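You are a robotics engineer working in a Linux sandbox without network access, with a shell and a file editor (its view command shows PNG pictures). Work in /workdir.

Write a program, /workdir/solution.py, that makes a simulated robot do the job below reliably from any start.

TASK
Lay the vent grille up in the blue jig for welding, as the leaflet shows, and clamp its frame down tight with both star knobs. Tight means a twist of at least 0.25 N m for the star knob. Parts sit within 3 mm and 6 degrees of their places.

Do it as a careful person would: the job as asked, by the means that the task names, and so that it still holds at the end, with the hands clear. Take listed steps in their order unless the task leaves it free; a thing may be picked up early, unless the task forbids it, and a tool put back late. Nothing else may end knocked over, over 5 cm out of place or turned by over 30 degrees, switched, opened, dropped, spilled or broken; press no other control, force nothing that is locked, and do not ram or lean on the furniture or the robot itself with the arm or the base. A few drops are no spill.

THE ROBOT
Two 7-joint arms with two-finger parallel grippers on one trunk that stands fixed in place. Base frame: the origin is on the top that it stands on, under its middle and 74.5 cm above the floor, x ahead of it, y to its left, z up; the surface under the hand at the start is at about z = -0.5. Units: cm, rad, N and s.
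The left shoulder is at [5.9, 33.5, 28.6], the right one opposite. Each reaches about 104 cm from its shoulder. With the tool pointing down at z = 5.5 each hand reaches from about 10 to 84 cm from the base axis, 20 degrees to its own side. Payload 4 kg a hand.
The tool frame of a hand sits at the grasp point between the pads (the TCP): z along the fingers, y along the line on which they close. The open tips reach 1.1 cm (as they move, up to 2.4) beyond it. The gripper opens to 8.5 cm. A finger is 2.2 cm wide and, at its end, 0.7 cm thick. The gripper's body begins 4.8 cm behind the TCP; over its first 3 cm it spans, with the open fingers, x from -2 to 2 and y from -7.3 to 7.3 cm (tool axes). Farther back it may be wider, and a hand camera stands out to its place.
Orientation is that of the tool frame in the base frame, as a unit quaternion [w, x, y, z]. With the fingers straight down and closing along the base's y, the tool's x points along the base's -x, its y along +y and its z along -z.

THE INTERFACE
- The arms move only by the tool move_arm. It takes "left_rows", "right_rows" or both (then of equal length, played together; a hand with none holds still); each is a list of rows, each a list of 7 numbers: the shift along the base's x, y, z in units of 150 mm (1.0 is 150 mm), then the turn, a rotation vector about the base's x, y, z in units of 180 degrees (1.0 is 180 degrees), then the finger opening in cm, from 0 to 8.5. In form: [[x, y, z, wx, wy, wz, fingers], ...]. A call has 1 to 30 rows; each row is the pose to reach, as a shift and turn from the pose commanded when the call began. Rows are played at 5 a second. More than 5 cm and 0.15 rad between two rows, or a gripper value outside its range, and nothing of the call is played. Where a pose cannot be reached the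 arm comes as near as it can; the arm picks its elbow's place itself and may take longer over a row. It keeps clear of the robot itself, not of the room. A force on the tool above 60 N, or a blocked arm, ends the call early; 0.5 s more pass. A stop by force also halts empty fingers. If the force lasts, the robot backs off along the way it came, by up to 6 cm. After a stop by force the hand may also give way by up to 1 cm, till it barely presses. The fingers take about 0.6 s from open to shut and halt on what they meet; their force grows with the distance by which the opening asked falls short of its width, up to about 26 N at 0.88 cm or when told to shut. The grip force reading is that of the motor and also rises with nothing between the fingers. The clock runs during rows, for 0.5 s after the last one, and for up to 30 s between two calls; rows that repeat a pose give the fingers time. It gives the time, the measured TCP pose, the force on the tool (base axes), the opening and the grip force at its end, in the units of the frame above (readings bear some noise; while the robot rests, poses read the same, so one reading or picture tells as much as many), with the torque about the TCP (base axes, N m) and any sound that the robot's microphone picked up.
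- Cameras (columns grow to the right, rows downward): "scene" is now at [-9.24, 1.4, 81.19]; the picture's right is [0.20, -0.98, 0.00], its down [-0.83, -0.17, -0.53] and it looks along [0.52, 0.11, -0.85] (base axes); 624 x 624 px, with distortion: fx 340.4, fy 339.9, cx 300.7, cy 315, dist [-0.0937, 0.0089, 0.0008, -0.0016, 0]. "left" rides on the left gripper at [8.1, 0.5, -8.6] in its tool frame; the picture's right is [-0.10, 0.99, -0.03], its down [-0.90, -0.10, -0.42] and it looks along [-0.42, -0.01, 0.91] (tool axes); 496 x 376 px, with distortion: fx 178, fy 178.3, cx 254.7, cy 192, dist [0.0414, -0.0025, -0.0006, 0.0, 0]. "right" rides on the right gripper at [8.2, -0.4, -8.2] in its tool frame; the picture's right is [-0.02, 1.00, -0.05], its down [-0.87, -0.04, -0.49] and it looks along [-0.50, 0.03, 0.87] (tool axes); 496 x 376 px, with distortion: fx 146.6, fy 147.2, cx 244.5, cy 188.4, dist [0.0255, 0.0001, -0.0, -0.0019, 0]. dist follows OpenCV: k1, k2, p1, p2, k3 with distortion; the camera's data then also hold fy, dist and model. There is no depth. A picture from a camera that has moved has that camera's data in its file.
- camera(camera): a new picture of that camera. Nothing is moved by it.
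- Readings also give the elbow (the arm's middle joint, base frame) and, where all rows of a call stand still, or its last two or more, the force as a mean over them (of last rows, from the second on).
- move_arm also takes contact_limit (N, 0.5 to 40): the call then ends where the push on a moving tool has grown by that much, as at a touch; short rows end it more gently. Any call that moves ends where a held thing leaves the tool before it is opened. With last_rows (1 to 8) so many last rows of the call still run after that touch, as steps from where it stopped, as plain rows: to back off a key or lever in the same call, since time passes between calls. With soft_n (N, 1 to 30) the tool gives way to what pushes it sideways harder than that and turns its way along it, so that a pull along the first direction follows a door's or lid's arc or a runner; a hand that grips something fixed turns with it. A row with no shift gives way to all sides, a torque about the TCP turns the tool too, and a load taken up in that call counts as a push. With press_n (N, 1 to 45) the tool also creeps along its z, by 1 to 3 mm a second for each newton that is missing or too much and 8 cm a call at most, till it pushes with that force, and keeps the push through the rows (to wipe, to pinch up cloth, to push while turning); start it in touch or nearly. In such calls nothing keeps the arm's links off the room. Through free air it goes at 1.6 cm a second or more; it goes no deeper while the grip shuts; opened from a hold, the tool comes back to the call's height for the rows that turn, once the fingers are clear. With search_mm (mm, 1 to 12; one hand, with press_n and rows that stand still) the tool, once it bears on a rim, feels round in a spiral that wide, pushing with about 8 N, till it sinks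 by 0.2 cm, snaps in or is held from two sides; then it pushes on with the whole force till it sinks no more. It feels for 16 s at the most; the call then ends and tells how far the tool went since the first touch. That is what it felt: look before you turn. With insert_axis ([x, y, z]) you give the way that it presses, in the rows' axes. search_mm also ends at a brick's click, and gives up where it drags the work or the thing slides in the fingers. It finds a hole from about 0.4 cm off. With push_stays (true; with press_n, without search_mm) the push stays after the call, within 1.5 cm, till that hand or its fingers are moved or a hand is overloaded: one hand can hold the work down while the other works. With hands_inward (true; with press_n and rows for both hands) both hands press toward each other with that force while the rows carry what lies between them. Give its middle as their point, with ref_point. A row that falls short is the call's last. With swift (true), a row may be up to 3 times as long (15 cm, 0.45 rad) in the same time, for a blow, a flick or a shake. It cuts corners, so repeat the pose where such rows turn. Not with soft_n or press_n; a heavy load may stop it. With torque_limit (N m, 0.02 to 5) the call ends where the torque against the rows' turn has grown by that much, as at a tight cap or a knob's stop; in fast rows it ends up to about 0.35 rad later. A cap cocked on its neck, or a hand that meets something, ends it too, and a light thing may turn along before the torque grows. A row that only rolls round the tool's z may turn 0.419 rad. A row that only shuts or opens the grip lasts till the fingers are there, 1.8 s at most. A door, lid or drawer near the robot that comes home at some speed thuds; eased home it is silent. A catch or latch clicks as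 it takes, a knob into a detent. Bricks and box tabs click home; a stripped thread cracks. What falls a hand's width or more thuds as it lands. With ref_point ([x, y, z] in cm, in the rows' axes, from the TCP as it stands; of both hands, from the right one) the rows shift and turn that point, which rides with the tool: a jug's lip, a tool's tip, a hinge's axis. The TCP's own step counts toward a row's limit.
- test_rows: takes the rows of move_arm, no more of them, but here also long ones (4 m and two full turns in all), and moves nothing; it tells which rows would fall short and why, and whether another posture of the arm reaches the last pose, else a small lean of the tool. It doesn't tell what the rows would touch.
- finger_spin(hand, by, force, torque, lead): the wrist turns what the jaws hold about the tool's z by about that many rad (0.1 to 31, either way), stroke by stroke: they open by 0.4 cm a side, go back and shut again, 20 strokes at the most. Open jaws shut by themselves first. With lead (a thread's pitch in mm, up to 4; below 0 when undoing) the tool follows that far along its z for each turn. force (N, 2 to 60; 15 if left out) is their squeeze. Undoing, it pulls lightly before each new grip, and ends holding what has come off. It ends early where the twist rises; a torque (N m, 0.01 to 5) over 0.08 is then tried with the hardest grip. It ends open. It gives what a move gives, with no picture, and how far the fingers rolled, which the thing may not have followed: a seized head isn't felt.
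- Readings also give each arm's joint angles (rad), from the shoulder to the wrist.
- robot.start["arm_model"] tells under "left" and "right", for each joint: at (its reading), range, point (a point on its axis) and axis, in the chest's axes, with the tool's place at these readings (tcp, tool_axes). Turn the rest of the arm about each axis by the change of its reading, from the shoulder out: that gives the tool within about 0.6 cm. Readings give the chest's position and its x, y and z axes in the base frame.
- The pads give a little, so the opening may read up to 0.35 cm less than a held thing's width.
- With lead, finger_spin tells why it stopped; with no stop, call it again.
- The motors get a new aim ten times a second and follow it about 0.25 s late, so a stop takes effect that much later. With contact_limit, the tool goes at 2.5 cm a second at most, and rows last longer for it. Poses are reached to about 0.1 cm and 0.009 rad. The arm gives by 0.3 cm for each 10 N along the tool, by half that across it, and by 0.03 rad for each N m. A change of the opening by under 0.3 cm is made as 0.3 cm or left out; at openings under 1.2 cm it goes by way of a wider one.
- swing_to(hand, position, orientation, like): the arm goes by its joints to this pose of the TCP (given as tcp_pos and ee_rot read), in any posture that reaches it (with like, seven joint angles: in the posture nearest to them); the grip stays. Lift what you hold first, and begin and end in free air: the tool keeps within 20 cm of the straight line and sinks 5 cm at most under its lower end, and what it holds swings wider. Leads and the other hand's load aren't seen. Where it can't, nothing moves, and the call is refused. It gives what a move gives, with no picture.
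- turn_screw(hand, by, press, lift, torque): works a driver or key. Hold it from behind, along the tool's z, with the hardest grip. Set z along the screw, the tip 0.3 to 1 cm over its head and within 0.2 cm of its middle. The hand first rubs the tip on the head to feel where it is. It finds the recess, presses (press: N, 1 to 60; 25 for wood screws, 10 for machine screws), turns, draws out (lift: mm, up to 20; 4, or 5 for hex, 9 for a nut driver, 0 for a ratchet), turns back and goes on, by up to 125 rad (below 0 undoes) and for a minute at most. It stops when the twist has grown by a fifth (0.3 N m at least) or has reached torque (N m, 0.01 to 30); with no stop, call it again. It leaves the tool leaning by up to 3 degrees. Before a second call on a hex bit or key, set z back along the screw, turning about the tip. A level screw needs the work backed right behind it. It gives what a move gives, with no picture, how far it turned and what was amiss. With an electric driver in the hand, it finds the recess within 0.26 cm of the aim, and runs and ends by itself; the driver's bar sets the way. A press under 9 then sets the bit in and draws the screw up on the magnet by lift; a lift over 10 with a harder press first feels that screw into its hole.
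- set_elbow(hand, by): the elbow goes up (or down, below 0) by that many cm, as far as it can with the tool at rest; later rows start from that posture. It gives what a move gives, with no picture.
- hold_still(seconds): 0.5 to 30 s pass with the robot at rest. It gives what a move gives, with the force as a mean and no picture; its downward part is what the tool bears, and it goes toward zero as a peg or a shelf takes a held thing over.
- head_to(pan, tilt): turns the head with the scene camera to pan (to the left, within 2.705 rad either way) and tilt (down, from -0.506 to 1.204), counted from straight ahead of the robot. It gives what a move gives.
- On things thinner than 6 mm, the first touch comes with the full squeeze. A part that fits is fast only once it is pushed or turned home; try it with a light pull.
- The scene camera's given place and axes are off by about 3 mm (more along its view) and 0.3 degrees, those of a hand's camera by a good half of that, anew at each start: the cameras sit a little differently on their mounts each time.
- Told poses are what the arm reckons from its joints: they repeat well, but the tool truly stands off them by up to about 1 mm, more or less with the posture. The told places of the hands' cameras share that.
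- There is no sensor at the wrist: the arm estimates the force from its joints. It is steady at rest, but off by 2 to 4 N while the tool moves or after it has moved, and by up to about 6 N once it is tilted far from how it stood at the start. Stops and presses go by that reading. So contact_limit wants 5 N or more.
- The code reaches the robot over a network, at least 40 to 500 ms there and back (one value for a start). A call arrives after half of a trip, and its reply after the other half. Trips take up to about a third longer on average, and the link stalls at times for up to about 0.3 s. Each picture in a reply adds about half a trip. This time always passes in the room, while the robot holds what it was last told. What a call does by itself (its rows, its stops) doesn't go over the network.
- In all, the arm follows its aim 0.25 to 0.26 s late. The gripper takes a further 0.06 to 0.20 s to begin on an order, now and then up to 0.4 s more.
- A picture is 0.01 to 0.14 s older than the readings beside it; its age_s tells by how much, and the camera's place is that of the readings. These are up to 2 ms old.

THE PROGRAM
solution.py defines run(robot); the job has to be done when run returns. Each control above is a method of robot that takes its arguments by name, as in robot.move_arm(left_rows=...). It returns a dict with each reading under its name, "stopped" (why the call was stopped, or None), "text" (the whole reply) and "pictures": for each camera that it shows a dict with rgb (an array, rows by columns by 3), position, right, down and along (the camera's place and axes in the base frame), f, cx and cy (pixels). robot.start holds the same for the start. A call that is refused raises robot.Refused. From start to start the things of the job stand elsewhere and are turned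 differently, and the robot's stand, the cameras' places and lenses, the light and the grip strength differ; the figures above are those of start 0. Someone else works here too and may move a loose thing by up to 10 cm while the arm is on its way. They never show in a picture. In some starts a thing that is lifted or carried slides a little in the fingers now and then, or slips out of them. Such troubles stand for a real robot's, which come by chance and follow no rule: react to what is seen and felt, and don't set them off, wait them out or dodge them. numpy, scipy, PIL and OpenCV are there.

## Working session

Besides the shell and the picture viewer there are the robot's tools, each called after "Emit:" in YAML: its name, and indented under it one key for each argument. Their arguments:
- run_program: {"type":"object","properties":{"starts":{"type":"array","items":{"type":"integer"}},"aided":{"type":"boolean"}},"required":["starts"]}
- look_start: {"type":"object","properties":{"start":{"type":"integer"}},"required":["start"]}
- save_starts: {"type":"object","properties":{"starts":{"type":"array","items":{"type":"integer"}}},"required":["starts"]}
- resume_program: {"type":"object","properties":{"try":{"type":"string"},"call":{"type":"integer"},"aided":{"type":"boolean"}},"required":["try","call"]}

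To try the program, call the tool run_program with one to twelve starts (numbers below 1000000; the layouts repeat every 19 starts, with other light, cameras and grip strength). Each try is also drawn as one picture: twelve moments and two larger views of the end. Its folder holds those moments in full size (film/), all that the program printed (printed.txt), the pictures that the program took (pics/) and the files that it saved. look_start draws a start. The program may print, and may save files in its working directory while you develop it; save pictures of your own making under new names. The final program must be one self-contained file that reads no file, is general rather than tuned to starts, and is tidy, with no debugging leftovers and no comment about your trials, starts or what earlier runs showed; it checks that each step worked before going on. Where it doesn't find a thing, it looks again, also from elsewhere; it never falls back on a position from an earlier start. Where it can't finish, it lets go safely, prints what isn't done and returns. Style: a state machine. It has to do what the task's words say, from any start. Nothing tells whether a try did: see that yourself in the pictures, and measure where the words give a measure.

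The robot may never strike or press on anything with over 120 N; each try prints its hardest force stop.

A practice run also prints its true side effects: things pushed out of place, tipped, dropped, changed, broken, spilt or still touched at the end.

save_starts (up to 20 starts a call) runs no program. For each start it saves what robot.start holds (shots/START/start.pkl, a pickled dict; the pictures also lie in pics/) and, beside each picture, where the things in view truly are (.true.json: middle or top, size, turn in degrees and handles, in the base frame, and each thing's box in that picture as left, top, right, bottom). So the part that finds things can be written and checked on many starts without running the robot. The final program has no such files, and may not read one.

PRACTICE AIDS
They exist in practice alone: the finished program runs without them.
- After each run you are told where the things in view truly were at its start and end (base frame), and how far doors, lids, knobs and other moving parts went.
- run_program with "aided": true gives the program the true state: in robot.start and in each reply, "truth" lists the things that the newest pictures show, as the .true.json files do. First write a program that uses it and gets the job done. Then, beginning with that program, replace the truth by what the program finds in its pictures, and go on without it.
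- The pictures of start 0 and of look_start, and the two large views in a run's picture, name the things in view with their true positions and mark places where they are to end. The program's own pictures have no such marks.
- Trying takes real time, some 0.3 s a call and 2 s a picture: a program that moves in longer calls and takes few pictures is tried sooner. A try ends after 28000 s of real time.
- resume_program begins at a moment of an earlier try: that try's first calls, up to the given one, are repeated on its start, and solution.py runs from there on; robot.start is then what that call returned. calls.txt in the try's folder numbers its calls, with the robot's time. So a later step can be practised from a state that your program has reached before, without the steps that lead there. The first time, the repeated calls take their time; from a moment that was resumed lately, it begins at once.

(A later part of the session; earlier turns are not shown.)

Emit:
run_program:
  starts: [0,4,9,12,8,10,16,18]
  aided: true

```text
start 0: the program ran to its end; ended at 1640 s after 521 calls; force stops 0; side effects: none; picture: runs/011_start0/film.png
truly, at the start (base frame, cm): long frame tube middle [42.3, 30.5, 0.4], turned 8.0 degrees; short frame tube middle [62.2, 44.2, 0.4], turned 92.0 degrees; long notched bar middle [36.2, -32.6, 1.5], turned -168.0 degrees; clamp bar middle [41.0, 48.9, -0.1], turned -25.0 degrees; long frame tube middle [21.1, 51.8, 0.4], turned 180.0 degrees; short frame tube middle [19.8, 44.2, 0.4], turned -7.0 degrees; long notched bar middle [36.9, -35.9, 1.5], turned -168.0 degrees; clamp bar middle [18.2, 31.7, -0.1], turned -171.0 degrees; short notched bar middle [34.1, -22.7, 1.5], turned -169.0 degrees;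 short notched bar middle [34.8, -26.0, 1.5], turned -168.0 degrees; short notched bar middle [35.5, -29.3, 1.5], turned -168.0 degrees; gilt ring middle [55.0, -15.7, 0.4], turned 133.0 degrees; gilt ring middle [55.2, -4.0, 0.4], turned 134.0 degrees; gilt ring middle [39.0, 42.0, 0.4], turned 78.0 degrees; gilt ring middle [47.4, 51.6, 0.4], turned -124.0 degrees; star knob middle [57.2, -33.1, 0.6], turned 179.0 degrees
truly, at the end (base frame, cm): long frame tube middle [46.8, 6.0, 1.3], turned -81.0 degrees; short frame tube middle [39.1, -8.1, 1.3], turned -172.0 degrees; long notched bar middle [40.2, 4.9, 1.3], turned -82.0 degrees; clamp bar middle [39.5, -10.9, 2.7], turned -81.0 degrees; long frame tube middle [27.6, 3.1, 1.3], turned 99.0 degrees; short frame tube middle [35.4, 17.1, 1.3], turned 9.0 degrees; long notched bar middle [34.2, 4.0, 1.3], turned 98.0 degrees; clamp bar middle [34.9, 19.9, 2.7], turned 98.0 degrees; short notched bar middle [37.2, 4.5, 1.3], turned -172.0 degrees; short notched bar middle [36.4, 10.4, 1.3], turned -171.0 degrees; short notched bar middle [38.1, -1.4, 1.3], turned -172.0 degrees; gilt ring middle [41.9, 14.3, 1.3], turned 21.0 degrees; gilt ring middle [44.5, -3.5, 1.3], turned -63.0 degrees; gilt ring middle [29.9, 12.5, 1.3], turned 137.0 degrees; gilt ring middle [32.5, -5.3, 1.3], turned 133.0 degrees; star knob middle [39.5, -10.8, 4.4], turned 174.0 degrees
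Done: the grille is laid up and both knobs are tight.

start 4: the program ran to its end; ended at 336 s after 122 calls; force stops 0; side effects: none; picture: runs/011_start4/film.png
truly, at the start (base frame, cm): long frame tube middle [22.5, 46.6, 0.8], turned 7.0 degrees; short frame tube middle [18.2, 60.3, 0.8], turned 24.0 degrees; long notched bar middle [36.3, -14.9, 2.1], turned -170.0 degrees; clamp bar middle [49.8, 25.4, 0.2], turned 96.0 degrees; long frame tube middle [13.7, 51.9, 0.8], turned -165.0 degrees; short frame tube middle [12.8, 72.2, 0.8], turned -12.0 degrees; long notched bar middle [36.9, -18.7, 2.1], turned -170.0 degrees; clamp bar middle [54.3, 55.9, 0.2], turned 116.0 degrees; short notched bar middle [34.3, -3.5, 2.1], turned 10.0 degrees; short notched bar middle [35.0, -7.3, 2.1], turned 10.0 degrees; short notched bar middle [35.6, -11.1, 2.1], turned 10.0 degrees; gilt ring middle [37.4, -25.1, 0.8], turned -28.0 degrees; gilt ring middle [57.6, -7.9, 0.8], turned -142.0 degrees; gilt ring middle [49.3, 15.3, 0.8], turned -71.0 degrees; gilt ring middle [44.2, 66.0, 0.8], turned 6.0 degrees; star knob middle [49.5, 4.2, 1.0], turned -40.0 degrees
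truly, at the end (base frame, cm): long frame tube middle [22.5, 46.6, 0.8], turned 7.0 degrees; short frame tube middle [18.2, 60.3, 0.8], turned 24.0 degrees; long notched bar middle [36.3, -14.9, 2.1], turned -170.0 degrees; clamp bar middle [49.8, 25.4, 0.2], turned 96.0 degrees; long frame tube middle [13.7, 51.9, 0.8], turned -165.0 degrees; short frame tube middle [12.8, 72.2, 0.8], turned -12.0 degrees; long notched bar middle [36.9, -18.7, 2.1], turned -170.0 degrees; clamp bar middle [54.3, 55.9, 0.2], turned 116.0 degrees; short notched bar middle [34.3, -3.5, 2.1], turned 10.0 degrees; short notched bar middle [35.0, -7.3, 2.1], turned 10.0 degrees; short notched bar middle [35.6, -11.1, 2.1], turned 10.0 degrees; gilt ring middle [37.4, -25.1, 0.8], turned -28.0 degrees; gilt ring middle [57.6, -7.9, 0.8], turned -142.0 degrees; gilt ring middle [49.3, 15.3, 0.8], turned -71.0 degrees; gilt ring middle [44.2, 66.0, 0.8], turned 6.0 degrees; star knob middle [49.5, 4.2, 1.0], turned -40.0 degrees
measure: the right arm was stopped on its way: it found no way there; nothing moved
measure: the right arm was stopped on its way: it found no way there; nothing moved
measure: the right arm was stopped on its way: it found no way there; nothing moved
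Not done: the jig was not found, so nothing is laid up.

start 9: the program ran to its end; ended at 742 s after 196 calls; force stops 0; side effects: none; picture: runs/011_start9/film.png
truly, at the start (base frame, cm): long frame tube middle [19.9, 43.9, 0.1], turned -170.0 degrees; short frame tube middle [31.8, 52.1, 0.1], turned -17.0 degrees; long notched bar middle [25.5, -20.7, 1.3], turned 172.0 degrees; clamp bar middle [46.3, 25.6, -0.5], turned 79.0 degrees; long frame tube middle [21.3, 64.9, 0.1], turned 170.0 degrees; short frame tube middle [13.5, 59.2, 0.1], turned -173.0 degrees; long notched bar middle [25.0, -24.5, 1.3], turned -8.0 degrees; clamp bar middle [34.2, 72.6, -0.5], turned -173.0 degrees; short notched bar middle [27.1, -9.4, 1.3], turned 172.0 degrees; short notched bar middle [26.5, -13.2, 1.3], turned 172.0 degrees; short notched bar middle [26.1, -15.0, 1.3], turned 172.0 degrees; gilt ring middle [49.2, 68.6, 0.1], turned 31.0 degrees; gilt ring middle [44.8, 59.2, 0.1], turned -47.0 degrees; gilt ring middle [45.1, 5.4, 0.1], turned -79.0 degrees; gilt ring middle [41.3, -8.0, 0.1], turned 9.0 degrees; star knob middle [52.8, -12.9, 0.3], turned 164.0 degrees
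truly, at the end (base frame, cm): long frame tube middle [19.9, 43.9, 0.1], turned -170.0 degrees; short frame tube middle [31.8, 52.1, 0.1], turned -17.0 degrees; long notched bar middle [25.5, -20.7, 1.3], turned 172.0 degrees; clamp bar middle [46.3, 25.6, -0.5], turned 79.0 degrees; long frame tube middle [21.3, 64.9, 0.1], turned 170.0 degrees; short frame tube middle [13.5, 59.2, 0.1], turned -173.0 degrees; long notched bar middle [25.0, -24.5, 1.3], turned -8.0 degrees; clamp bar middle [34.2, 72.6, -0.5], turned -173.0 degrees; short notched bar middle [27.1, -9.4, 1.3], turned 172.0 degrees; short notched bar middle [26.5, -13.2, 1.3], turned 172.0 degrees; short notched bar middle [26.1, -15.0, 1.3], turned 172.0 degrees; gilt ring middle [49.2, 68.6, 0.1], turned 31.0 degrees; gilt ring middle [44.8, 59.2, 0.1], turned -47.0 degrees; gilt ring middle [45.1, 5.4, 0.1], turned -79.0 degrees; gilt ring middle [41.3, -8.0, 0.1], turned 9.0 degrees; star knob middle [52.8, -12.9, 0.3], turned 164.0 degrees
inspect: no hand can get a look at that place
inspect: no hand can get a look at that place
inspect: no hand can get a look at that place
inspect: no hand can get a look at that place
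inspect: no hand can get a look at that place
inspect: no hand can get a look at that place
inspect: no hand can get a look at that place
inspect: no hand can get a look at that place
inspect: no hand can get a look at that place
inspect: no hand can get a look at that place
inspect: no hand can get a look at that place
inspect: no hand can get a look at that place
inspect: no hand can get a look at that place
inspect: no hand can get a look at that place
Not done. Still to be put in place: 2 x long tube, 2 x short tube, 2 x long bar, 3 x short bar, 4 x ring, 2 x clamp, 2 x knob

start 12: the program ran to its end; ended at 2564 s after 846 calls; force stops 0; side effects: none; picture: runs/011_start12/film.png
truly, at the start (base frame, cm): long frame tube middle [49.3, 27.4, 0.1], turned -37.0 degrees; short frame tube middle [39.5, 46.6, 0.1], turned -36.0 degrees; long notched bar middle [17.0, -23.3, 1.3], turned 138.0 degrees; clamp bar middle [55.1, 8.8, -0.4], turned 167.0 degrees; long frame tube middle [44.9, 36.5, 0.1], turned -34.0 degrees; short frame tube middle [50.9, 46.9, 0.1], turned -47.0 degrees; long notched bar middle [14.6, -25.9, 1.3], turned 138.0 degrees; clamp bar middle [64.4, 48.4, -0.4], turned -123.0 degrees; short notched bar middle [24.1, -15.3, 1.3], turned 138.0 degrees; short notched bar middle [21.7, -18.0, 1.3], turned 138.0 degrees; short notched bar middle [19.3, -20.6, 1.3], turned 138.0 degrees; gilt ring middle [33.8, -26.3, 0.1], turned 169.0 degrees; gilt ring middle [79.5, 30.5, 0.1], turned -130.0 degrees; gilt ring middle [47.1, -6.5, 0.1], turned -3.0 degrees; gilt ring middle [73.5, 21.2, 0.1], turned 32.0 degrees; star knob middle [1.7, -25.3, 0.4], turned -30.0 degrees
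truly, at the end (base frame, cm): long frame tube middle [41.8, 2.7, 1.1], turned -122.0 degrees; short frame tube middle [40.3, 19.5, 1.1], turned -32.0 degrees; long notched bar middle [35.8, 6.6, 1.1], turned -122.0 degrees; clamp bar middle [55.1, 8.8, -0.4], turned 167.0 degrees; long frame tube middle [24.5, 13.7, 1.1], turned -122.0 degrees; short frame tube middle [26.0, -3.2, 1.1], turned -32.0 degrees; long notched bar middle [30.4, 9.8, 1.1], turned -122.0 degrees; clamp bar middle [64.4, 48.4, -0.4], turned -123.0 degrees; short notched bar middle [39.7, 35.9, 0.1], turned -30.0 degrees; short notched bar middle [32.8, 4.8, 4.3], turned 153.0 degrees; short notched bar middle [21.2, -16.2, 0.1], turned 150.0 degrees; gilt ring middle [33.8, -26.3, 0.1], turned 169.0 degrees; gilt ring middle [79.5, 30.5, 0.1], turned -130.0 degrees; gilt ring middle [47.1, -6.5, 0.1], turned -3.0 degrees; gilt ring middle [73.5, 21.2, 0.1], turned 32.0 degrees; star knob middle [1.7, -25.3, 0.4], turned -30.0 degrees
insert: the short bar does not go into its seat
pick: the fingers shut to 0.0 cm, which is not the short tube
inspect: no hand can get a look at that place
inspect: no hand can get a look at that place
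pick: the fingers met something on their way down
inspect: no hand can get a look at that place
pick: the fingers met something on their way down
pick: the fingers shut to 0.0 cm, which is not the short tube
pick: the short tube is no longer between the fingers
inspect: no hand can get a look at that place
inspect: no hand can get a look at that place
inspect: no hand can get a look at that place
inspect: no hand can get a look at that place
Not done. Still to be put in place: 1 x short tube, 2 x long bar, 3 x short bar, 4 x ring, 2 x clamp, 2 x knob

start 8: the program ran to its end; ended at 4024 s after 1083 calls; force stops 0; side effects: none; picture: runs/011_start8/film.png
truly, at the start (base frame, cm): long frame tube middle [28.3, 16.2, 0.4], turned -11.0 degrees; short frame tube middle [35.4, 30.5, 0.4], turned -8.0 degrees; long notched bar middle [21.1, -43.9, 1.6], turned 166.0 degrees; clamp bar middle [62.9, 26.7, 0.0], turned 13.0 degrees; long frame tube middle [36.2, 21.0, 0.4], turned -11.0 degrees; short frame tube middle [53.7, 38.0, 0.4], turned -80.0 degrees; long notched bar middle [20.3, -47.4, 1.6], turned -14.0 degrees; clamp bar middle [45.3, 45.1, 0.0], turned -56.0 degrees; short notched bar middle [23.7, -33.7, 1.6], turned 166.0 degrees; short notched bar middle [22.8, -37.1, 1.6], turned 166.0 degrees; short notched bar middle [22.0, -40.5, 1.6], turned 166.0 degrees; gilt ring middle [55.3, 14.1, 0.4], turned 112.0 degrees; gilt ring middle [45.1, -55.0, 0.4], turned 1.0 degrees; gilt ring middle [69.1, 20.3, 0.4], turned -22.0 degrees; gilt ring middle [53.3, 0.7, 0.4], turned 135.0 degrees; star knob middle [47.5, -42.4, 0.7], turned 37.0 degrees
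truly, at the end (base frame, cm): long frame tube middle [42.6, -8.7, 1.4], turned 79.0 degrees; short frame tube middle [35.3, 6.3, 1.4], turned -11.0 degrees; long notched bar middle [35.8, -7.3, 1.4], turned -102.0 degrees; clamp bar middle [35.9, 9.1, 2.9], turned 79.0 degrees; long frame tube middle [22.7, -4.8, 1.4], turned -101.0 degrees; short frame tube middle [30.1, -19.7, 1.4], turned -11.0 degrees; long notched bar middle [29.6, -6.1, 1.4], turned 78.0 degrees; clamp bar middle [29.5, -22.5, 2.9], turned 79.0 degrees; short notched bar middle [34.0, -0.6, 1.4], turned 169.0 degrees; short notched bar middle [31.5, -12.9, 1.4], turned 169.0 degrees; short notched bar middle [32.7, -6.7, 1.4], turned 169.0 degrees; gilt ring middle [36.9, -17.2, 1.4], turned 75.0 degrees; gilt ring middle [24.8, -14.7, 1.4], turned 14.0 degrees; gilt ring middle [28.5, 3.8, 1.4], turned 144.0 degrees; gilt ring middle [40.7, 1.2, 1.4], turned -120.0 degrees; star knob middle [47.5, -42.4, 0.7], turned 37.0 degrees
insert: the short bar does not go into its seat
pick: the short tube is no longer between the fingers
pick: the fingers shut to 0.0 cm, which is not the short tube
Not done. Still to be put in place: 1 x short tube, 2 x long bar, 1 x clamp, 2 x knob

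start 10: the program ran to its end; ended at 2438 s after 676 calls; force stops 0; side effects: none; picture: runs/011_start10/film.png
truly, at the start (base frame, cm): long frame tube middle [25.0, 8.4, 0.9], turned -8.0 degrees; short frame tube middle [32.2, 20.0, 0.9], turned 1.0 degrees; long notched bar middle [24.0, -52.0, 2.2], turned 175.0 degrees; clamp bar middle [52.7, -5.0, 0.4], turned -13.0 degrees; long frame tube middle [42.7, 11.3, 0.9], turned -3.0 degrees; short frame tube middle [36.4, 27.3, 0.9], turned 4.0 degrees; long notched bar middle [23.7, -55.7, 2.2], turned 175.0 degrees; clamp bar middle [53.4, 18.9, 0.4], turned -31.0 degrees; short notched bar middle [25.0, -40.8, 2.2], turned 175.0 degrees; short notched bar middle [24.7, -44.5, 2.2], turned 175.0 degrees; short notched bar middle [24.3, -46.7, 2.2], turned 176.0 degrees; gilt ring middle [32.5, -66.5, 0.9], turned -126.0 degrees; gilt ring middle [9.0, -60.6, 0.9], turned 7.0 degrees; gilt ring middle [68.2, 13.5, 0.9], turned -69.0 degrees; gilt ring middle [66.7, 3.8, 0.9], turned -116.0 degrees; star knob middle [48.9, -25.2, 1.2], turned -95.0 degrees
truly, at the end (base frame, cm): long frame tube middle [42.9, -18.1, 2.0], turned 80.0 degrees; short frame tube middle [34.7, -2.4, 2.0], turned 170.0 degrees; long notched bar middle [35.6, -16.8, 2.0], turned 80.0 degrees; clamp bar middle [35.3, 0.7, 3.5], turned -100.0 degrees; long frame tube middle [21.7, -14.4, 2.0], turned -100.0 degrees; short frame tube middle [29.9, -30.1, 2.0], turned 170.0 degrees; long notched bar middle [29.1, -15.7, 2.0], turned 80.0 degrees; clamp bar middle [29.3, -33.2, 3.5], turned 80.0 degrees; short notched bar middle [32.3, -16.3, 2.0], turned 170.0 degrees; short notched bar middle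 [33.5, -9.7, 2.0], turned -10.0 degrees; short notched bar middle [31.2, -22.8, 2.0], turned 170.0 degrees; gilt ring middle [24.1, -24.9, 2.0], turned 113.0 degrees; gilt ring middle [27.6, -5.2, 2.0], turned -175.0 degrees; gilt ring middle [37.2, -27.1, 2.0], turned -60.0 degrees; gilt ring middle [40.7, -7.6, 2.0], turned 150.0 degrees; star knob middle [35.4, 0.7, 5.3], turned 92.0 degrees
inspect: no free way for the right arm
Done: the grille is laid up and both knobs are tight.

start 16: the program ran to its end; ended at 1942 s after 657 calls; force stops 0; side effects: none; picture: runs/011_start16/film.png
truly, at the start (base frame, cm): long frame tube middle [37.8, 16.9, 0.4], turned 13.0 degrees; short frame tube middle [27.4, 27.3, 0.4], turned 8.0 degrees; long notched bar middle [51.3, -44.1, 1.6], turned -175.0 degrees; clamp bar middle [8.7, 20.5, -0.1], turned -45.0 degrees; long frame tube middle [32.9, 21.4, 0.4], turned 14.0 degrees; short frame tube middle [44.3, 43.6, 0.4], turned -178.0 degrees; long notched bar middle [51.7, -49.4, 1.6], turned -175.0 degrees; clamp bar middle [32.1, 36.2, -0.1], turned -39.0 degrees; short notched bar middle [49.2, -31.6, 1.6], turned -173.0 degrees; short notched bar middle [50.6, -36.8, 1.6], turned -175.0 degrees; short notched bar middle [50.9, -40.5, 1.6], turned -175.0 degrees; gilt ring middle [69.1, -27.1, 0.4], turned 75.0 degrees; gilt ring middle [41.5, 31.6, 0.4], turned -165.0 degrees; gilt ring middle [55.3, -19.3, 0.4], turned 92.0 degrees; gilt ring middle [52.4, -0.6, 0.4], turned -110.0 degrees; star knob middle [54.2, -8.0, 0.6], turned -178.0 degrees
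truly, at the end (base frame, cm): long frame tube middle [46.0, -6.2, 1.4], turned 101.0 degrees; short frame tube middle [32.9, 5.4, 1.4], turned -169.0 degrees; long notched bar middle [38.8, -7.5, 1.4], turned 100.0 degrees; clamp bar middle [32.5, 8.4, 2.9], turned -79.0 degrees; long frame tube middle [25.2, -10.1, 1.4], turned 101.0 degrees; short frame tube middle [38.0, -21.7, 1.4], turned -170.0 degrees; long notched bar middle [32.4, -8.7, 1.4], turned 100.0 degrees; clamp bar middle [38.6, -24.7, 2.9], turned -79.0 degrees; short notched bar middle [35.6, -8.1, 1.4], turned -169.0 degrees; short notched bar middle [34.4, -1.7, 1.4], turned -169.0 degrees; short notched bar middle [36.8, -14.5, 1.4], turned -169.0 degrees; gilt ring middle [27.4, 0.3, 1.4], turned -160.0 degrees; gilt ring middle [31.0, -19.0, 1.4], turned -102.0 degrees; gilt ring middle [43.7, -16.6, 1.4], turned 73.0 degrees; gilt ring middle [40.3, 2.7, 1.4], turned -128.0 degrees; star knob middle [32.5, 8.4, 4.7], turned 71.0 degrees
inspect: no hand can take the knob where it lies
inspect: no hand can take the knob where it lies
inspect: no hand can take the knob where it lies
Done: the grille is laid up and both knobs are tight.

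start 18: the program ran to its end; ended at 2456 s after 839 calls; force stops 0; side effects: none; picture: runs/011_start18/film.png
truly, at the start (base frame, cm): long frame tube middle [41.9, 37.3, 0.9], turned -13.0 degrees; short frame tube middle [44.5, 46.1, 0.9], turned -18.0 degrees; long notched bar middle [27.7, -25.6, 2.1], turned 169.0 degrees; clamp bar middle [63.9, 32.7, 0.4], turned -140.0 degrees; long frame tube middle [42.8, 40.9, 0.9], turned -13.0 degrees; short frame tube middle [36.2, 56.3, 0.9], turned 30.0 degrees; long notched bar middle [26.9, -29.2, 2.1], turned 169.0 degrees; clamp bar middle [69.6, 41.4, 0.4], turned 59.0 degrees; short notched bar middle [29.8, -14.7, 2.1], turned 169.0 degrees; short notched bar middle [29.1, -18.4, 2.1], turned 169.0 degrees; short notched bar middle [28.4, -22.0, 2.1], turned 169.0 degrees; gilt ring middle [59.7, 50.3, 0.9], turned 80.0 degrees; gilt ring middle [36.4, -37.3, 0.9], turned 136.0 degrees; gilt ring middle [46.8, -17.9, 0.9], turned 122.0 degrees; gilt ring middle [74.4, 37.6, 0.9], turned -14.0 degrees; star knob middle [61.2, -33.6, 1.2], turned -97.0 degrees
truly, at the end (base frame, cm): long frame tube middle [50.5, 8.9, 1.9], turned 80.0 degrees; short frame tube middle [42.2, 24.4, 1.9], turned -10.0 degrees; long notched bar middle [43.2, 10.1, 1.9], turned -100.0 degrees; clamp bar middle [42.9, 27.4, 3.5], turned 80.0 degrees; long frame tube middle [29.5, 12.4, 1.9], turned -100.0 degrees; short frame tube middle [37.6, -3.0, 1.9], turned -10.0 degrees; long notched bar middle [36.8, 11.2, 1.9], turned -100.0 degrees; clamp bar middle [37.2, -6.2, 3.5], turned 81.0 degrees; short notched bar middle [40.0, 10.7, 1.9], turned 170.0 degrees; short notched bar middle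 [41.2, 17.2, 1.9], turned 170.0 degrees; short notched bar middle [38.8, 4.2, 1.9], turned -10.0 degrees; gilt ring middle [31.9, 2.0, 1.9], turned 13.0 degrees; gilt ring middle [35.1, 21.5, 1.9], turned -147.0 degrees; gilt ring middle [48.2, 19.3, 1.9], turned 17.0 degrees; gilt ring middle [44.8, -0.2, 1.9], turned 155.0 degrees; star knob middle [37.2, -6.1, 5.3], turned 52.0 degrees
pick: the short bar has left the fingers
pick: stopped in row 4 (right hand): the held thing left the tool; the commanded pose is now the measured one
insert: the short bar does not go into its seat
pick: the ring is no longer between the fingers
pick: the knob is no longer between the fingers
pick: the knob is no longer between the fingers
pick: the fingers shut to 2.6 cm, which is not the knob
pick: the knob is no longer between the fingers
pick: the knob is no longer between the fingers
pick: the knob is no longer between the fingers
Done: the grille is laid up and both knobs are tight.
```

```bash
cd /workdir && wc -l src/* tmp/dbg.py && cat src/70_job*
```

```text
  162 src/10_geometry.py
  120 src/20_kit.py
  166 src/30_arm.py
  191 src/35_vision.py
  122 src/40_room.py
  139 src/45_search.py
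  146 src/50_station.py
  122 src/55_stock.py
  168 src/60_planner.py
  300 src/70_job.py
   64 tmp/dbg.py
 1700 total


# ---------------------------------------------------------------- the state machine

PICKS_PER_SEAT = 14
SURVEYS_PER_SEAT = 4
TIGHT = 0.4
THREAD_PITCH = 1.25


class Job:
    """Each state does one step, checks it, and gives the next state."""

    def __init__(self, robot):
        self.robot, self.station = robot, Station(robot)
        self.stock = self.planner = None
        self.part = self.views = self.arm = self.grasp = self.opening = self.seating = self.meeting = None
        self.holding = False
        self.tries, self.failures = collections.Counter(), []

    @property
    def room(self):
        return self.station.room

    def run(self):
        state = self.measure
        while state:
            try:
                state = state()
            except (Trouble, self.robot.Refused) as trouble:
                print('%s: %s' % (state.__name__, trouble))
                state = self.recover if self.may('recover', 2 * PICKS_PER_SEAT) else self.finish

    def may(self, step, times):
        """Counts a try at a step. The counts begin anew with each seat that is filled."""
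        filled = sum(part.seat is not None for part in self.stock.parts) if self.stock else None
        self.tries[step, filled] += 1
        return self.tries[step, filled] <= times

    # ------------------------------------------------------------ finding things

    def measure(self):
        station = self.station
        if not self.may('measure', 3):
            return self.finish
        pans = [-0.8, 0.8, -0.4, 0.4, 0.0]
        while not station.spot_jig(station.look()):
            if not pans:
                return self.finish
            self.robot.head_to(pan=pans.pop(), tilt=1.05)
        self.robot.head_to(pan=float(np.arctan2(station.jig[1, 3], station.jig[0, 3] + 9)), tilt=1.05)
        station.measure_jig()
        self.stock = Stock(station)
        self.planner = Planner(self.stock)
        return self.survey

    def survey(self):
        if not self.may('survey', SURVEYS_PER_SEAT):
            return self.finish
        self.part, self.room.headroom = None, 9.0
        self.stock.survey()
        return self.choose

    def search(self):
        self.room.headroom = 9.0
        self.stock.search(self.part)
        return self.survey if self.stock.missing(self.part.kind) and self.may('look further', 2) else self.choose

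    def choose(self):
        stock, kind = self.stock, self.stock.wanted()
        if kind is None:
            return self.finish
        loose = [part for part in stock.parts if part.seat is None and (part.kind is kind or stock.in_the_way(part))]
        if not loose:
            return self.survey
        if not self.may('pick', PICKS_PER_SEAT):
            return self.finish

        def rank(part):
            failed = sum(norm((T - part.T)[:3, 3]) < 4 for T in self.failures)
            return not stock.in_the_way(part), failed // 2, -round(part.T[2, 3]), norm((part.T - self.station.jig)[:2, 3])

        self.part = min(loose, key=rank)
        self.room.headroom = max(solid.corners[:, 2].max() for solid in stock.solids()) + 0.7 - self.room.level
        return self.inspect

    def inspect(self):
        """Measures the part from straight above, with the hand that is to take it."""
        part, kind = self.part, self.part.kind
        self.failures.append(part.T)
        arm, grasp, _ = self.planner.pick(part, self.failures)
        heading = yaw_of(part.T @ grasp.tool) + kind.long * np.pi / 2
        self.views = [self.station.look_at([arm, self.room.other(arm)], part.T[:3, 3], 10, heading, -20)]
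        T = self.stock.confirm(part, self.views, 0.3, 1.0)
        if T is None:
            return self.search
        part.T = T
        self.arm, self.grasp, self.opening = self.planner.pick(part, self.failures)
        return self.approach

    # ------------------------------------------------------------ handling things

    def approach(self):
        """Brings the hand over the part, and looks again."""
        arm, part = self.arm, self.part
        self.failures.append(part.T @ self.grasp.tool)
        self.station.bring(arm, self.planner.hover(part.kind, self.grasp, part.T @ self.grasp.tool))
        view = self.station.look(arm)
        if self.stock.confirm(part, [view], 0.15, 0.6) is None:
            return self.search
        T = self.stock.confirm(part, self.views + [view], 0.08, 0.5)
        part.T = part.T if T is None else T
        return self.pick

    def pick(self):
        arm, part, grasp = self.arm, self.part, self.grasp
        T = part.T @ grasp.tool
        arm.grip(self.opening)
        near = moved(T, 3 * unit(UP - T[2, 1] * T[:3, 1]))
        if not arm.line(near, contact_limit=9):
            arm.line(T, step=0.3, contact_limit=9)
        if norm((arm.T - T)[:3, 3]) > 0.3:
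            raise Trouble('the fingers met something on their way down')
        if self.stock.confirm(part, [self.station.look(arm)], 0.15, 0.6) is None:
            raise Trouble('the %s is no longer between the fingers' % part.kind.name)
        self.take(arm, grasp)
        self.check_hold(arm.line(self.planner.hover(part.kind, grasp, T), step=1.0, contact_limit=25))
        return self.carry

    def take(self, arm, grasp):
        """Shuts the fingers on the part, and checks by their opening that they have it."""
        kind = self.part.kind
        arm.grip(0)
        if not max(0.15, grasp.width - 0.9) < arm.opening < grasp.width + 0.9:
            found = arm.opening
            arm.grip(max(found, grasp.width) + RELEASE)
            raise Trouble('the fingers shut to %.1f cm, which is not the %s' % (found, kind.name))
        self.arm, self.holding = arm, True
        self.grasp = grasp._replace(rough=grasp.rough or abs(arm.opening - grasp.width) > 0.2)
        radius = max(kind.half[1:])
        spine = [(x, 0, 0, radius) for x in np.linspace(-1, 1, 9) * (kind.half[0] - radius)]
        arm.load = carried(inv(grasp.tool), np.array(spine))

    def check_hold(self, stopped=None):
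        if stopped or self.arm.empty:
            raise Trouble(stopped or 'the %s has left the fingers' % self.part.kind.name)
        self.part.T = self.arm.T @ inv(self.grasp.tool)

    def let_go(self, wider):
        arm = self.arm
        self.part.T = arm.T @ inv(self.grasp.tool)
        arm.grip(max(arm.opening, self.grasp.width) + wider)
        self.holding, arm.load = False, np.zeros((0, 4))

    def rise(self, arm):
        """Lifts a hand and its load clear of the things on the bench."""
        balls = carried(arm.T, np.vstack([hand_balls(arm.opening), arm.load]))
        short = self.room.level + self.room.headroom + 0.5 - (balls[:, 2] - balls[:, 3]).min()
        if short > 0:
            arm.line(raised(arm.aim, short), step=1.0, contact_limit=25)

    def carry(self):
        """Decides where the part goes: to a seat, to the other hand, or down on the bench for a better grasp."""
        task = self.arm, self.part.kind, self.grasp, self.stock.relief(self.part)
        self.seating = self.planner.seating(*task)
        if self.seating:
            return self.aim
        self.meeting = self.planner.meeting(*task)
        return self.hand_over if self.meeting else self.put_down

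    def has_slid(self, views):
        """Checks how the part sits in the fingers, and notes a change."""
        arm, kind = self.arm, self.part.kind
        self.check_hold()
        pads = arm.T @ pose((0, 0, tip_reach(arm.opening) - 0.7))
        T, support = fit(kind, self.part.T, views, (0.3, 0.03, 0.2, 0.005, 0.3 / kind.half[0], 0.003), frame=pads)
        change = inv(pads) @ T @ inv(self.part.T) @ pads
        slid = support > 0.45 and np.any(np.abs(change[[0, 2, 0], [3, 3, 2]]) > (0.22, 0.4, 0.045 if kind.long else 0.11))
        if slid:
            self.part.T, self.grasp = T, self.grasp._replace(tool=inv(T) @ arm.T)
        return slid

    def aim(self):
        """Brings the part over its seat, and looks how it sits in the fingers."""
        station, arm = self.station, self.arm
        T = station.jig_for[arm] @ self.seating[1] @ self.grasp.tool
        self.room.go(arm, self.planner.hover(self.part.kind, self.grasp, T))
        if self.has_slid([station.look(arm), station.look()]):
            return self.carry if self.may('aim', 4) else self.put_down
        return self.insert

    def insert(self):
        """Lowers the part into its seat. Where it meets a rim, it tries again a little to the side."""
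        arm, kind = self.arm, self.part.kind
        _, goal, drop = self.seating
        goal = self.station.jig_for[arm] @ goal
        home = raised(goal @ self.grasp.tool, 0.73 * self.station.scale if kind.sort == 'knob' else drop)
        if kind.long:
            offsets = [(0, 0)] + [(side * x, 0) for x in (0.12, 0.24, 0.38, 0.52) for side in (1, -1)]
        else:
            offsets = np.vstack([(0, 0), polygon(0.13, 6), polygon(0.26, 10)])
        height = 2.0
        for offset in offsets:
            T = moved(home, goal[:3, :2] @ offset)
            arm.line(raised(T, height + 0.4), contact_limit=15)
            arm.line(raised(T, -0.1), step=0.15, contact_limit=9)
            self.check_hold()
            height = arm.T[2, 3] - home[2, 3]
            if height < 0.35:
                return self.screw if kind.sort == 'knob' else self.release
            arm.line(raised(arm.aim, 0.5))
        self.grasp = self.grasp._replace(rough=True)
        raise Trouble('the %s does not go into its seat' % kind.name)

    def release(self):
        """Lets go, and looks whether the part sits."""
        part = self.part
        self.let_go(RELEASE)
        self.rise(self.arm)
        self.arm.grip(8.5)
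        seat = self.seating[0]
        part.T = self.station.jig @ part.kind.seats[seat]
        if self.stock.confirm(part, [self.station.look(self.arm)], 0.1, 0.4) is None:
            return self.search
        part.seat, self.failures = seat, []
        return self.choose

    def screw(self):
        """Spins the knob down its stud till it is tight."""
        arm, part = self.arm, self.part
        self.holding, arm.load = False, np.zeros((0, 4))
        for _ in range(9):
            reply = arm.spin(7.0, TIGHT, THREAD_PITCH)
            if 'torque asked for' in (reply['stopped'] or ''):
                return self.release
            if reply['stopped']:
                break
        raise Trouble('the knob does not get tight')

    def hand_over(self):
        giver, taker, (second, T) = self.arm, self.room.other(self.arm), self.meeting
        back = pose((0, 0, -6))
        self.room.go(giver, T @ self.grasp.tool)
        taker.grip(3.0)
        self.room.go(taker, T @ second.tool @ back)
        self.has_slid([self.station.look(arm) for arm in (giver, taker)])
        try:
            if taker.line(self.part.T @ second.tool, contact_limit=12):
                raise Trouble('the second hand met something')
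            self.take(taker, second)
        finally:
            idle = self.room.other(self.arm)
            idle.load = np.zeros((0, 4))
            idle.grip(4.0)
            idle.line(idle.aim @ back)
        self.room.park(giver)
        self.check_hold()
        return self.carry

    def put_down(self):
        arm = self.arm
        T = self.planner.resting(arm, self.part, self.grasp)
        self.station.bring(arm, self.planner.hover(self.part.kind, self.grasp, T))
        if not arm.line(raised(T, 2), contact_limit=9):
            arm.line(raised(T, -0.5), step=0.15, contact_limit=8)
        self.let_go(2.0)
        self.rise(arm)
        return self.search

    # ------------------------------------------------------------ troubles and the end

    def recover(self):
        if self.holding and self.arm.empty:
            self.let_go(0)
        for arm in self.station.arms:
            self.rise(arm)
        if self.holding:
            return self.put_down
        return self.search if self.part else self.survey if self.stock else self.measure

    def finish(self):
        with contextlib.suppress(self.robot.Refused):
            if self.holding:
                self.arm.line(raised(self.arm.aim, self.room.level - self.arm.T[2, 3]), contact_limit=9)
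                self.let_go(RELEASE)
        for arm in self.station.arms * 2 if self.room else ():
            with contextlib.suppress(Trouble, self.robot.Refused):
                self.rise(arm)
                self.room.park(arm)
        if not self.stock:
            print('Not done: the jig was not found, so nothing is laid up.')
        elif self.stock.wanted():
            left = [(len(self.stock.free_seats(kind)), kind.name) for kind in self.stock.kinds]
            print('Not done. Still to be put in place: ' + ', '.join('%d x %s' % entry for entry in left if entry[0]))
        else:
            print('Done: the grille is laid up and both knobs are tight.')


def run(robot):
    Job(robot).run()
```

```bash
cd /workdir && cat src/55_stock* src/50_station*
```

```text
# ---------------------------------------------------------------- what lies where

class Stock:
    """The parts that have been found, loose or in their seats."""

    def __init__(self, station):
        self.station, self.room = station, station.room
        self.kinds = kit(station.scale)
        self.jig_solids = [solid.at(station.jig) for solid in station.jig_shape.solids]
        self.parts, self.rack = [], None
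        self.phantoms = []

    def solids(self, but=None):
        things = [part for part in self.parts + [self.rack] if part not in (but, None)]
        return self.jig_solids + [solid for part in things for solid in part.solids()]

    def relief(self, but=None):
        return Relief(self.room.frame, self.solids(but) + self.room.feet)

    def neighbours(self, part):
        """The solids that are near enough to hide some of a part."""
        points = apply(part.T, part.kind.shape.points)
        return [solid for solid in self.solids(part) if solid.gap(points).min() < 4]

    def free_seats(self, kind):
        taken = [part.seat for part in self.parts if part.kind is kind]
        return [seat for seat in range(len(kind.seats)) if seat not in taken]

    def wanted(self):
        """The kind whose turn it is, or None."""
        return next((kind for kind in self.kinds if self.free_seats(kind)), None)

    def missing(self, kind):
        return len(kind.seats) - sum(part.kind is kind for part in self.parts)

    def in_the_way(self, part):
        places = apply(inv(self.station.jig) @ part.T, part.kind.shape.core)[:, :2]
        return np.all(np.abs(places) < (PLATE - 1.5) * self.station.scale, 1).any()

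    def note_seat(self, part):
        """Notes the free seat in which a part lies, if any. A knob counts only once it is tight."""
        for seat in self.free_seats(part.kind):
            T = self.station.jig @ part.kind.seats[seat]
            if part.kind.sort != 'knob' and part.kind.misfit(T, part.T) < 0.6:
                part.seat, part.T = seat, T

    def confirm(self, part, views, spread, most):
        """The part's pose as the pictures show it, or None if that is not within most of where it should be."""
        T, support = fit(part.kind, part.T, views, (spread, spread, 0, 0, 0, spread / part.kind.half[0]), self.neighbours(part))
        return T if support > 0.35 and part.kind.misfit(part.T, T) < most else None

    def score(self, part, views):
        fields = [view.field(part.kind.colour, 1.0) for view in views]
        return merit(part.kind, part.T[None], views, fields, self.relief(part))[0]

    def places(self, middle, reach, height):
        """Points over the bare bench and the things on it."""
        points = grid(pose((*middle[:2], self.room.level + height)), (-reach, reach), (-reach, reach), 0.5).reshape(-1, 3)
        return points[self.possible(points)]

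    def possible(self, points):
        return on_bench(self.room.frame, points, 1) & (np.min([solid.gap(points) for solid in self.room.fixed], 0) > 0.5)

    def discover(self, kind, views, areas, tumbled, least):
        """Adds the missing parts of a kind that the pictures show in the areas."""
        if not self.missing(kind):
            return
        relief, finds = self.relief(), []
        spread = np.array([0.3, 0.08, 0.1, 0.1, 0.12 / kind.half[0], 0.12 / kind.half[0]]) * (1, 1, tumbled, tumbled, tumbled, 1)
        for places in filter(len, areas):
            for T, score in zip(*seek(kind, views, relief, places, tumbled)):
                if (score > least and norm(places[:, :2] - T[:2, 3]).min() < 0.6
                        and all(kind.misfit(T, part.T) > 0.4 for _, part in finds)):
                    T, support = fit(kind, T, views, spread, self.neighbours(Part(kind, T)))
                    finds.append((score * support, Part(kind, settled(kind, T, relief) if tumbled else T)))
        for belief, part in sorted(finds, key=lambda find: -find[0]):
            doubted = any(ghost.kind is kind and norm((ghost.T - part.T)[:2, 3]) < 3 for ghost in self.phantoms)
            buried = np.mean(relief.above(apply(part.T, kind.shape.core), 0.2) < -0.2)
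            if belief > (0.3 if doubted else least) and buried < 0.3 and self.missing(kind):
                self.note_seat(part)
                self.parts.append(part)
                relief = self.relief()

    def survey(self):
        """Looks over the whole bench with the head and both hands, and finds the parts anew."""
        station, room = self.station, self.room
        for arm in station.arms:
            room.park(arm)
        views = [station.look()]
        for place in ((-14, 40), (16, 40), (16, 8), (-20, 0), (16, -36), (-12, -36)):
            target = apply(room.frame, (*(place + room.random.uniform(-3, 3, 2)), 0))
            views += station.views_of(target, 17, [yaw_of(room.frame) + np.pi], -20)
        self.rack = None
        kind = rack_kind(station.scale)
        T = seek_rack(kind, views, room.frame)
        close = station.views_of(T[:3, 3], 14, yaw_of(T) + np.array([0, 0.5, 1]) * np.pi, -10)
        self.rack = Part(kind, fit(kind, T, close, (0.3, 0.3, 0, 0, 0, 0.02))[0])
        self.parts = [part for part in self.parts if part.seat is not None]
        for kind in self.kinds:
            if kind.sort == 'bar':
                slots = grid(raised(self.rack.T, self.rack.kind.half[2] + kind.half[2]), (-1, 1), (-10, 10), 0.2)
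                self.discover(kind, close, [slots.reshape(-1, 3)], False, 0.17)
            self.discover(kind, views, [self.places(room.frame[:3, 3], 80, kind.half[2])], False, 0.2)
        for kind in self.kinds:
            middles = grid(room.frame, (-29, 23), (-45, 45), 26).reshape(-1, 3)
            self.discover(kind, views, (self.places(middle, 15, 1.2) for middle in middles), True, 0.1)

    def search(self, lost):
        """Looks from three sides at where a part was last, and finds the loose parts there anew."""
        middle = np.r_[lost.T[:2, 3], self.room.level + 1.5]
        headings = self.room.random.uniform(0, 2 * np.pi) + np.array([0, 2.1, 4.2])
        views = self.station.views_of(middle, 13 + lost.kind.half[0] / 3, headings, 10)
        near = [part for part in self.parts if norm(part.T[:3, 3] - middle) < 12]
        gone = [part for part in near if part is not lost and self.score(part, views) < (0.2 if part.seat is None else 0.06)]
        self.parts = [part for part in self.parts if part not in gone + [lost]]
        for kind in self.kinds:
            if any(part.kind is kind for part in gone + [lost]):
                self.discover(kind, views, [self.places(middle, reach, 1.2) for reach in (5, 15)], True, 0.17)
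        if self.missing(lost.kind):
            self.phantoms.append(lost)


# ---------------------------------------------------------------- the work station

class Station:
    """The robot's arms and cameras, and the fixed things: jig, leaflet and room."""

    def __init__(self, robot):
        self.robot = robot
        self.arms = [Arm(robot, 'left'), Arm(robot, 'right')]
        self.mount = {camera: np.eye(4) for camera in ('scene', 'left', 'right')}
        self.white = {camera: np.ones(3) for camera in self.mount}
        self.jig_for = {}
        self.jig = self.scale = self.room = self.jig_shape = None

    def look(self, arm=None):
        """A new picture from an arm's camera or the head's."""
        camera = arm.side if arm else 'scene'
        view = View(self.robot.camera(camera=camera)['pictures'][camera], self.mount[camera], self.white[camera])
        for each in self.arms:
            for hull in finger_hulls(each.opening):
                view.cover(apply(each.T, hull))
            balls = each.links(each.q)
            for *centre, radius in balls if each is arm else np.vstack([balls, carried(each.T, hand_balls(each.opening))]):
                view.cover(centre + radius * BALL)
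        for solid in self.room.trunk if self.room else ():
            view.cover(solid.corners[solid.corners[:, 2] < 60])
        return view

    def bring(self, arm, T):
        """Takes an arm to a pose, with the other one out of the way."""
        self.room.park(self.room.other(arm))
        self.room.go(arm, T)

    def look_at(self, arms, target, distance, heading, pitch):
        """A hand's picture of a place, from as near to the given side as the room allows."""
        tries = itertools.product(arms, range(-180, 180, 15), range(-30, 31, 10), (0, 4, 9))
        for arm, turn, lean, more in sorted(tries, key=lambda t: arms.index(t[0]) * 60 + abs(t[1]) + 2 * abs(t[2] - pitch) + 3 * t[3]):
            T = tool_pose(target, heading + turn * DEG, lean * DEG) @ pose((-1, 0, -distance - more))
            if T[2, 3] > self.room.level + self.room.headroom + 2.4 and self.room.reaches(arm, T, 8.5, 2.5):
                self.bring(arm, T)
                arm.grip(8.5)
                return self.look(arm)
        raise Trouble('no hand can get a look at that place')

    def views_of(self, target, distance, headings, pitch):
        """Pictures of a place from several sides, by the hand that suits it."""
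        arms = sorted(self.arms, key=lambda arm: abs(norm(target[:2] - arm.linkage.base) - 42))
        views = []
        for heading in headings:
            with contextlib.suppress(Trouble):
                views.append(self.look_at(arms, target, distance, heading, pitch))
        return views or [self.look()]

    def balance(self, camera, views):
        """Takes the bench's grey as white for a camera."""
        bench = grid(self.room.frame, (-35, 22), (-55, 55), 1.0)
        beside = np.any(np.abs(apply(inv(self.jig), bench)[..., :2]) > PLATE + 3, -1)
        rgb = np.vstack([values[seen & beside] for values, seen in (view.read(view.rgb, bench) for view in views)])
        white = np.median((rgb + 1) / (rgb.mean(1, keepdims=True) + 1), 0)
        self.white[camera] *= white
        for view in views:
            view.rgb /= white

    def spot_jig(self, view):
        """Finds the blue plate and the leaflet behind it in a picture of the head's. Says whether it did."""
        points = grid(np.eye(4), (-5, 95), (-80, 80), 0.25)
        rgb, seen = view.read(cv2.GaussianBlur(view.rgb, (0, 0), 1), points)
        blue = np.log((rgb[..., 2] + 4) / (rgb[..., 0] + 4))
        mask = cv2.morphologyEx(np.uint8(blue > np.median(blue[seen]) + 0.25), cv2.MORPH_OPEN, np.ones((5, 5)))
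        labels, count = ndimage.label(mask)
        if not count:
            return False
        middle, sides, angle = cv2.minAreaRect(np.float32(points[labels == 1 + np.bincount(labels[labels > 0] - 1).argmax(), :2]))
        scales = (np.sort(sides) - 0.2) / PLATE / 2
        if np.any(np.abs(scales - 1) > 0.15) or abs(scales[0] - scales[1]) > 0.07:
            return False
        self.scale = scales[1]
        self.jig = pose((*middle, 0.4), wrapped((angle + 90 * (sides[0] > sides[1])) * DEG, np.pi))
        self.room = Room(self.arms, raised(self.jig, -PLATE_THICKNESS), self.spot_leaflet(view))
        return True

    def spot_leaflet(self, view):
        """The leaflet is a bright sheet that leans back behind the jig. Gives its foot and its two sides."""
        wide, high = np.linspace(-20, 20, 20), np.linspace(1, 28, 20)
        rims = [[(y, inset) for y in wide] + [(side * (21 - inset), z) for side in (1, -1) for z in high] for inset in (0.4, -0.4)]
        rims = np.array(rims) @ [(0, 1, 0), (0.24, 0, 0.97)]
        places = grid(np.eye(4), (19, 31), (-15, 20), 0.25).reshape(-1, 1, 1, 3)
        light, seen = view.read(np.log(view.rgb.mean(2) + 8), apply(raised(self.jig, -PLATE_THICKNESS), places + rims))
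        foot, middle, _ = places[((light[:, 0] - light[:, 1]).clip(-0.3, 0.3) * seen.all(1)).sum(1).argmax()].ravel()
        return foot - 0.3, middle - 21.3, middle + 21.3

    def touch_plate(self, arm):
        """The height of the plate's top, by a light touch on its bare middle."""
        for heading in range(0, 360, 30):
            T = self.jig @ tool_pose((0, 0, tip_reach(0)), heading * DEG)
            if all(self.room.reaches(arm, raised(T, height), 8.5, 2.5) for height in (-1.5, 7)):
                self.bring(arm, raised(T, 7))
                arm.line(raised(T, 1.8), 0, contact_limit=10)
                touched, height = arm.line(raised(T, -1.5), step=0.1, contact_limit=7), arm.T[2, 3] - tip_reach(0)
                arm.line(raised(T, 7))
                if touched:
                    return height
        raise Trouble('the %s hand does not feel the plate' % arm.side)

    def calibrate(self, arm):
        """Touches the empty jig and looks at it from all sides. Sets the camera's mount; gives the jig's x, y, z, yaw and scale."""
        height = self.touch_plate(arm)
        sides = [(20, 20, 10, 5), (110, -20, 14, 0), (200, -20, 9, -8), (290, 20, 9, -6), (335, 0, 19, 0)]
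        home = np.arctan2(*(arm.linkage.base - self.jig[:2, 3])[::-1])
        views = [self.look_at([arm], apply(self.jig, (0, y, 0)), distance, home + heading * DEG, pitch)
                 for heading, pitch, distance, y in sides]
        self.balance(arm.side, views)
        shape = jig_shape(1.0)
        guess = np.r_[self.jig[:2, 3], height, yaw_of(self.jig), self.scale, np.zeros(6)]
        for doubt in (0.7, 0.2):
            spread = np.r_[np.array([1, 1, 0, 0.012, 0.02]) * doubt, 0.15, 0.15, 0.2, 0.003, 0.003, 0.003]

            def placing(x, view):
                p = guess + x * spread
                return inv(view.told @ motion(p[5:8], p[8:])) @ scaled(pose(p[:3], p[3]), p[4])

            x, _, found = match(shape, 'blue', views, placing, 11)
            guess = guess + x * spread
        if found.mean() < 0.4:
            raise Trouble('the %s camera does not make out the jig' % arm.side)
        self.mount[arm.side] = motion(guess[5:8], guess[8:])
        self.jig_for[arm] = pose(guess[:3], guess[3])
        return guess[:5]

    def measure_jig(self):
        """Measures the jig with both hands, and sets the head's camera true by it."""
        *place, yaw, self.scale = np.mean([self.calibrate(arm) for arm in self.arms], 0)
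        self.jig, self.jig_shape = pose(place, yaw), jig_shape(self.scale)
        for arm in self.arms:
            self.room.park(arm)
        view = self.look()
        self.balance('scene', [view])

        def mount(x):
            return motion(x[:3] * (0.3, 0.3, 0.5), x[3:] * 0.006)

        x, _, found = match(self.jig_shape, 'blue', [view], lambda x, v: inv(v.told @ mount(x)) @ self.jig, 6)
        self.mount['scene'] = mount(x * (found.mean() > 0.2))
        view.T = view.told @ self.mount['scene']
        self.room = Room(self.arms, raised(self.jig, -PLATE_THICKNESS * self.scale), self.spot_leaflet(view))
```

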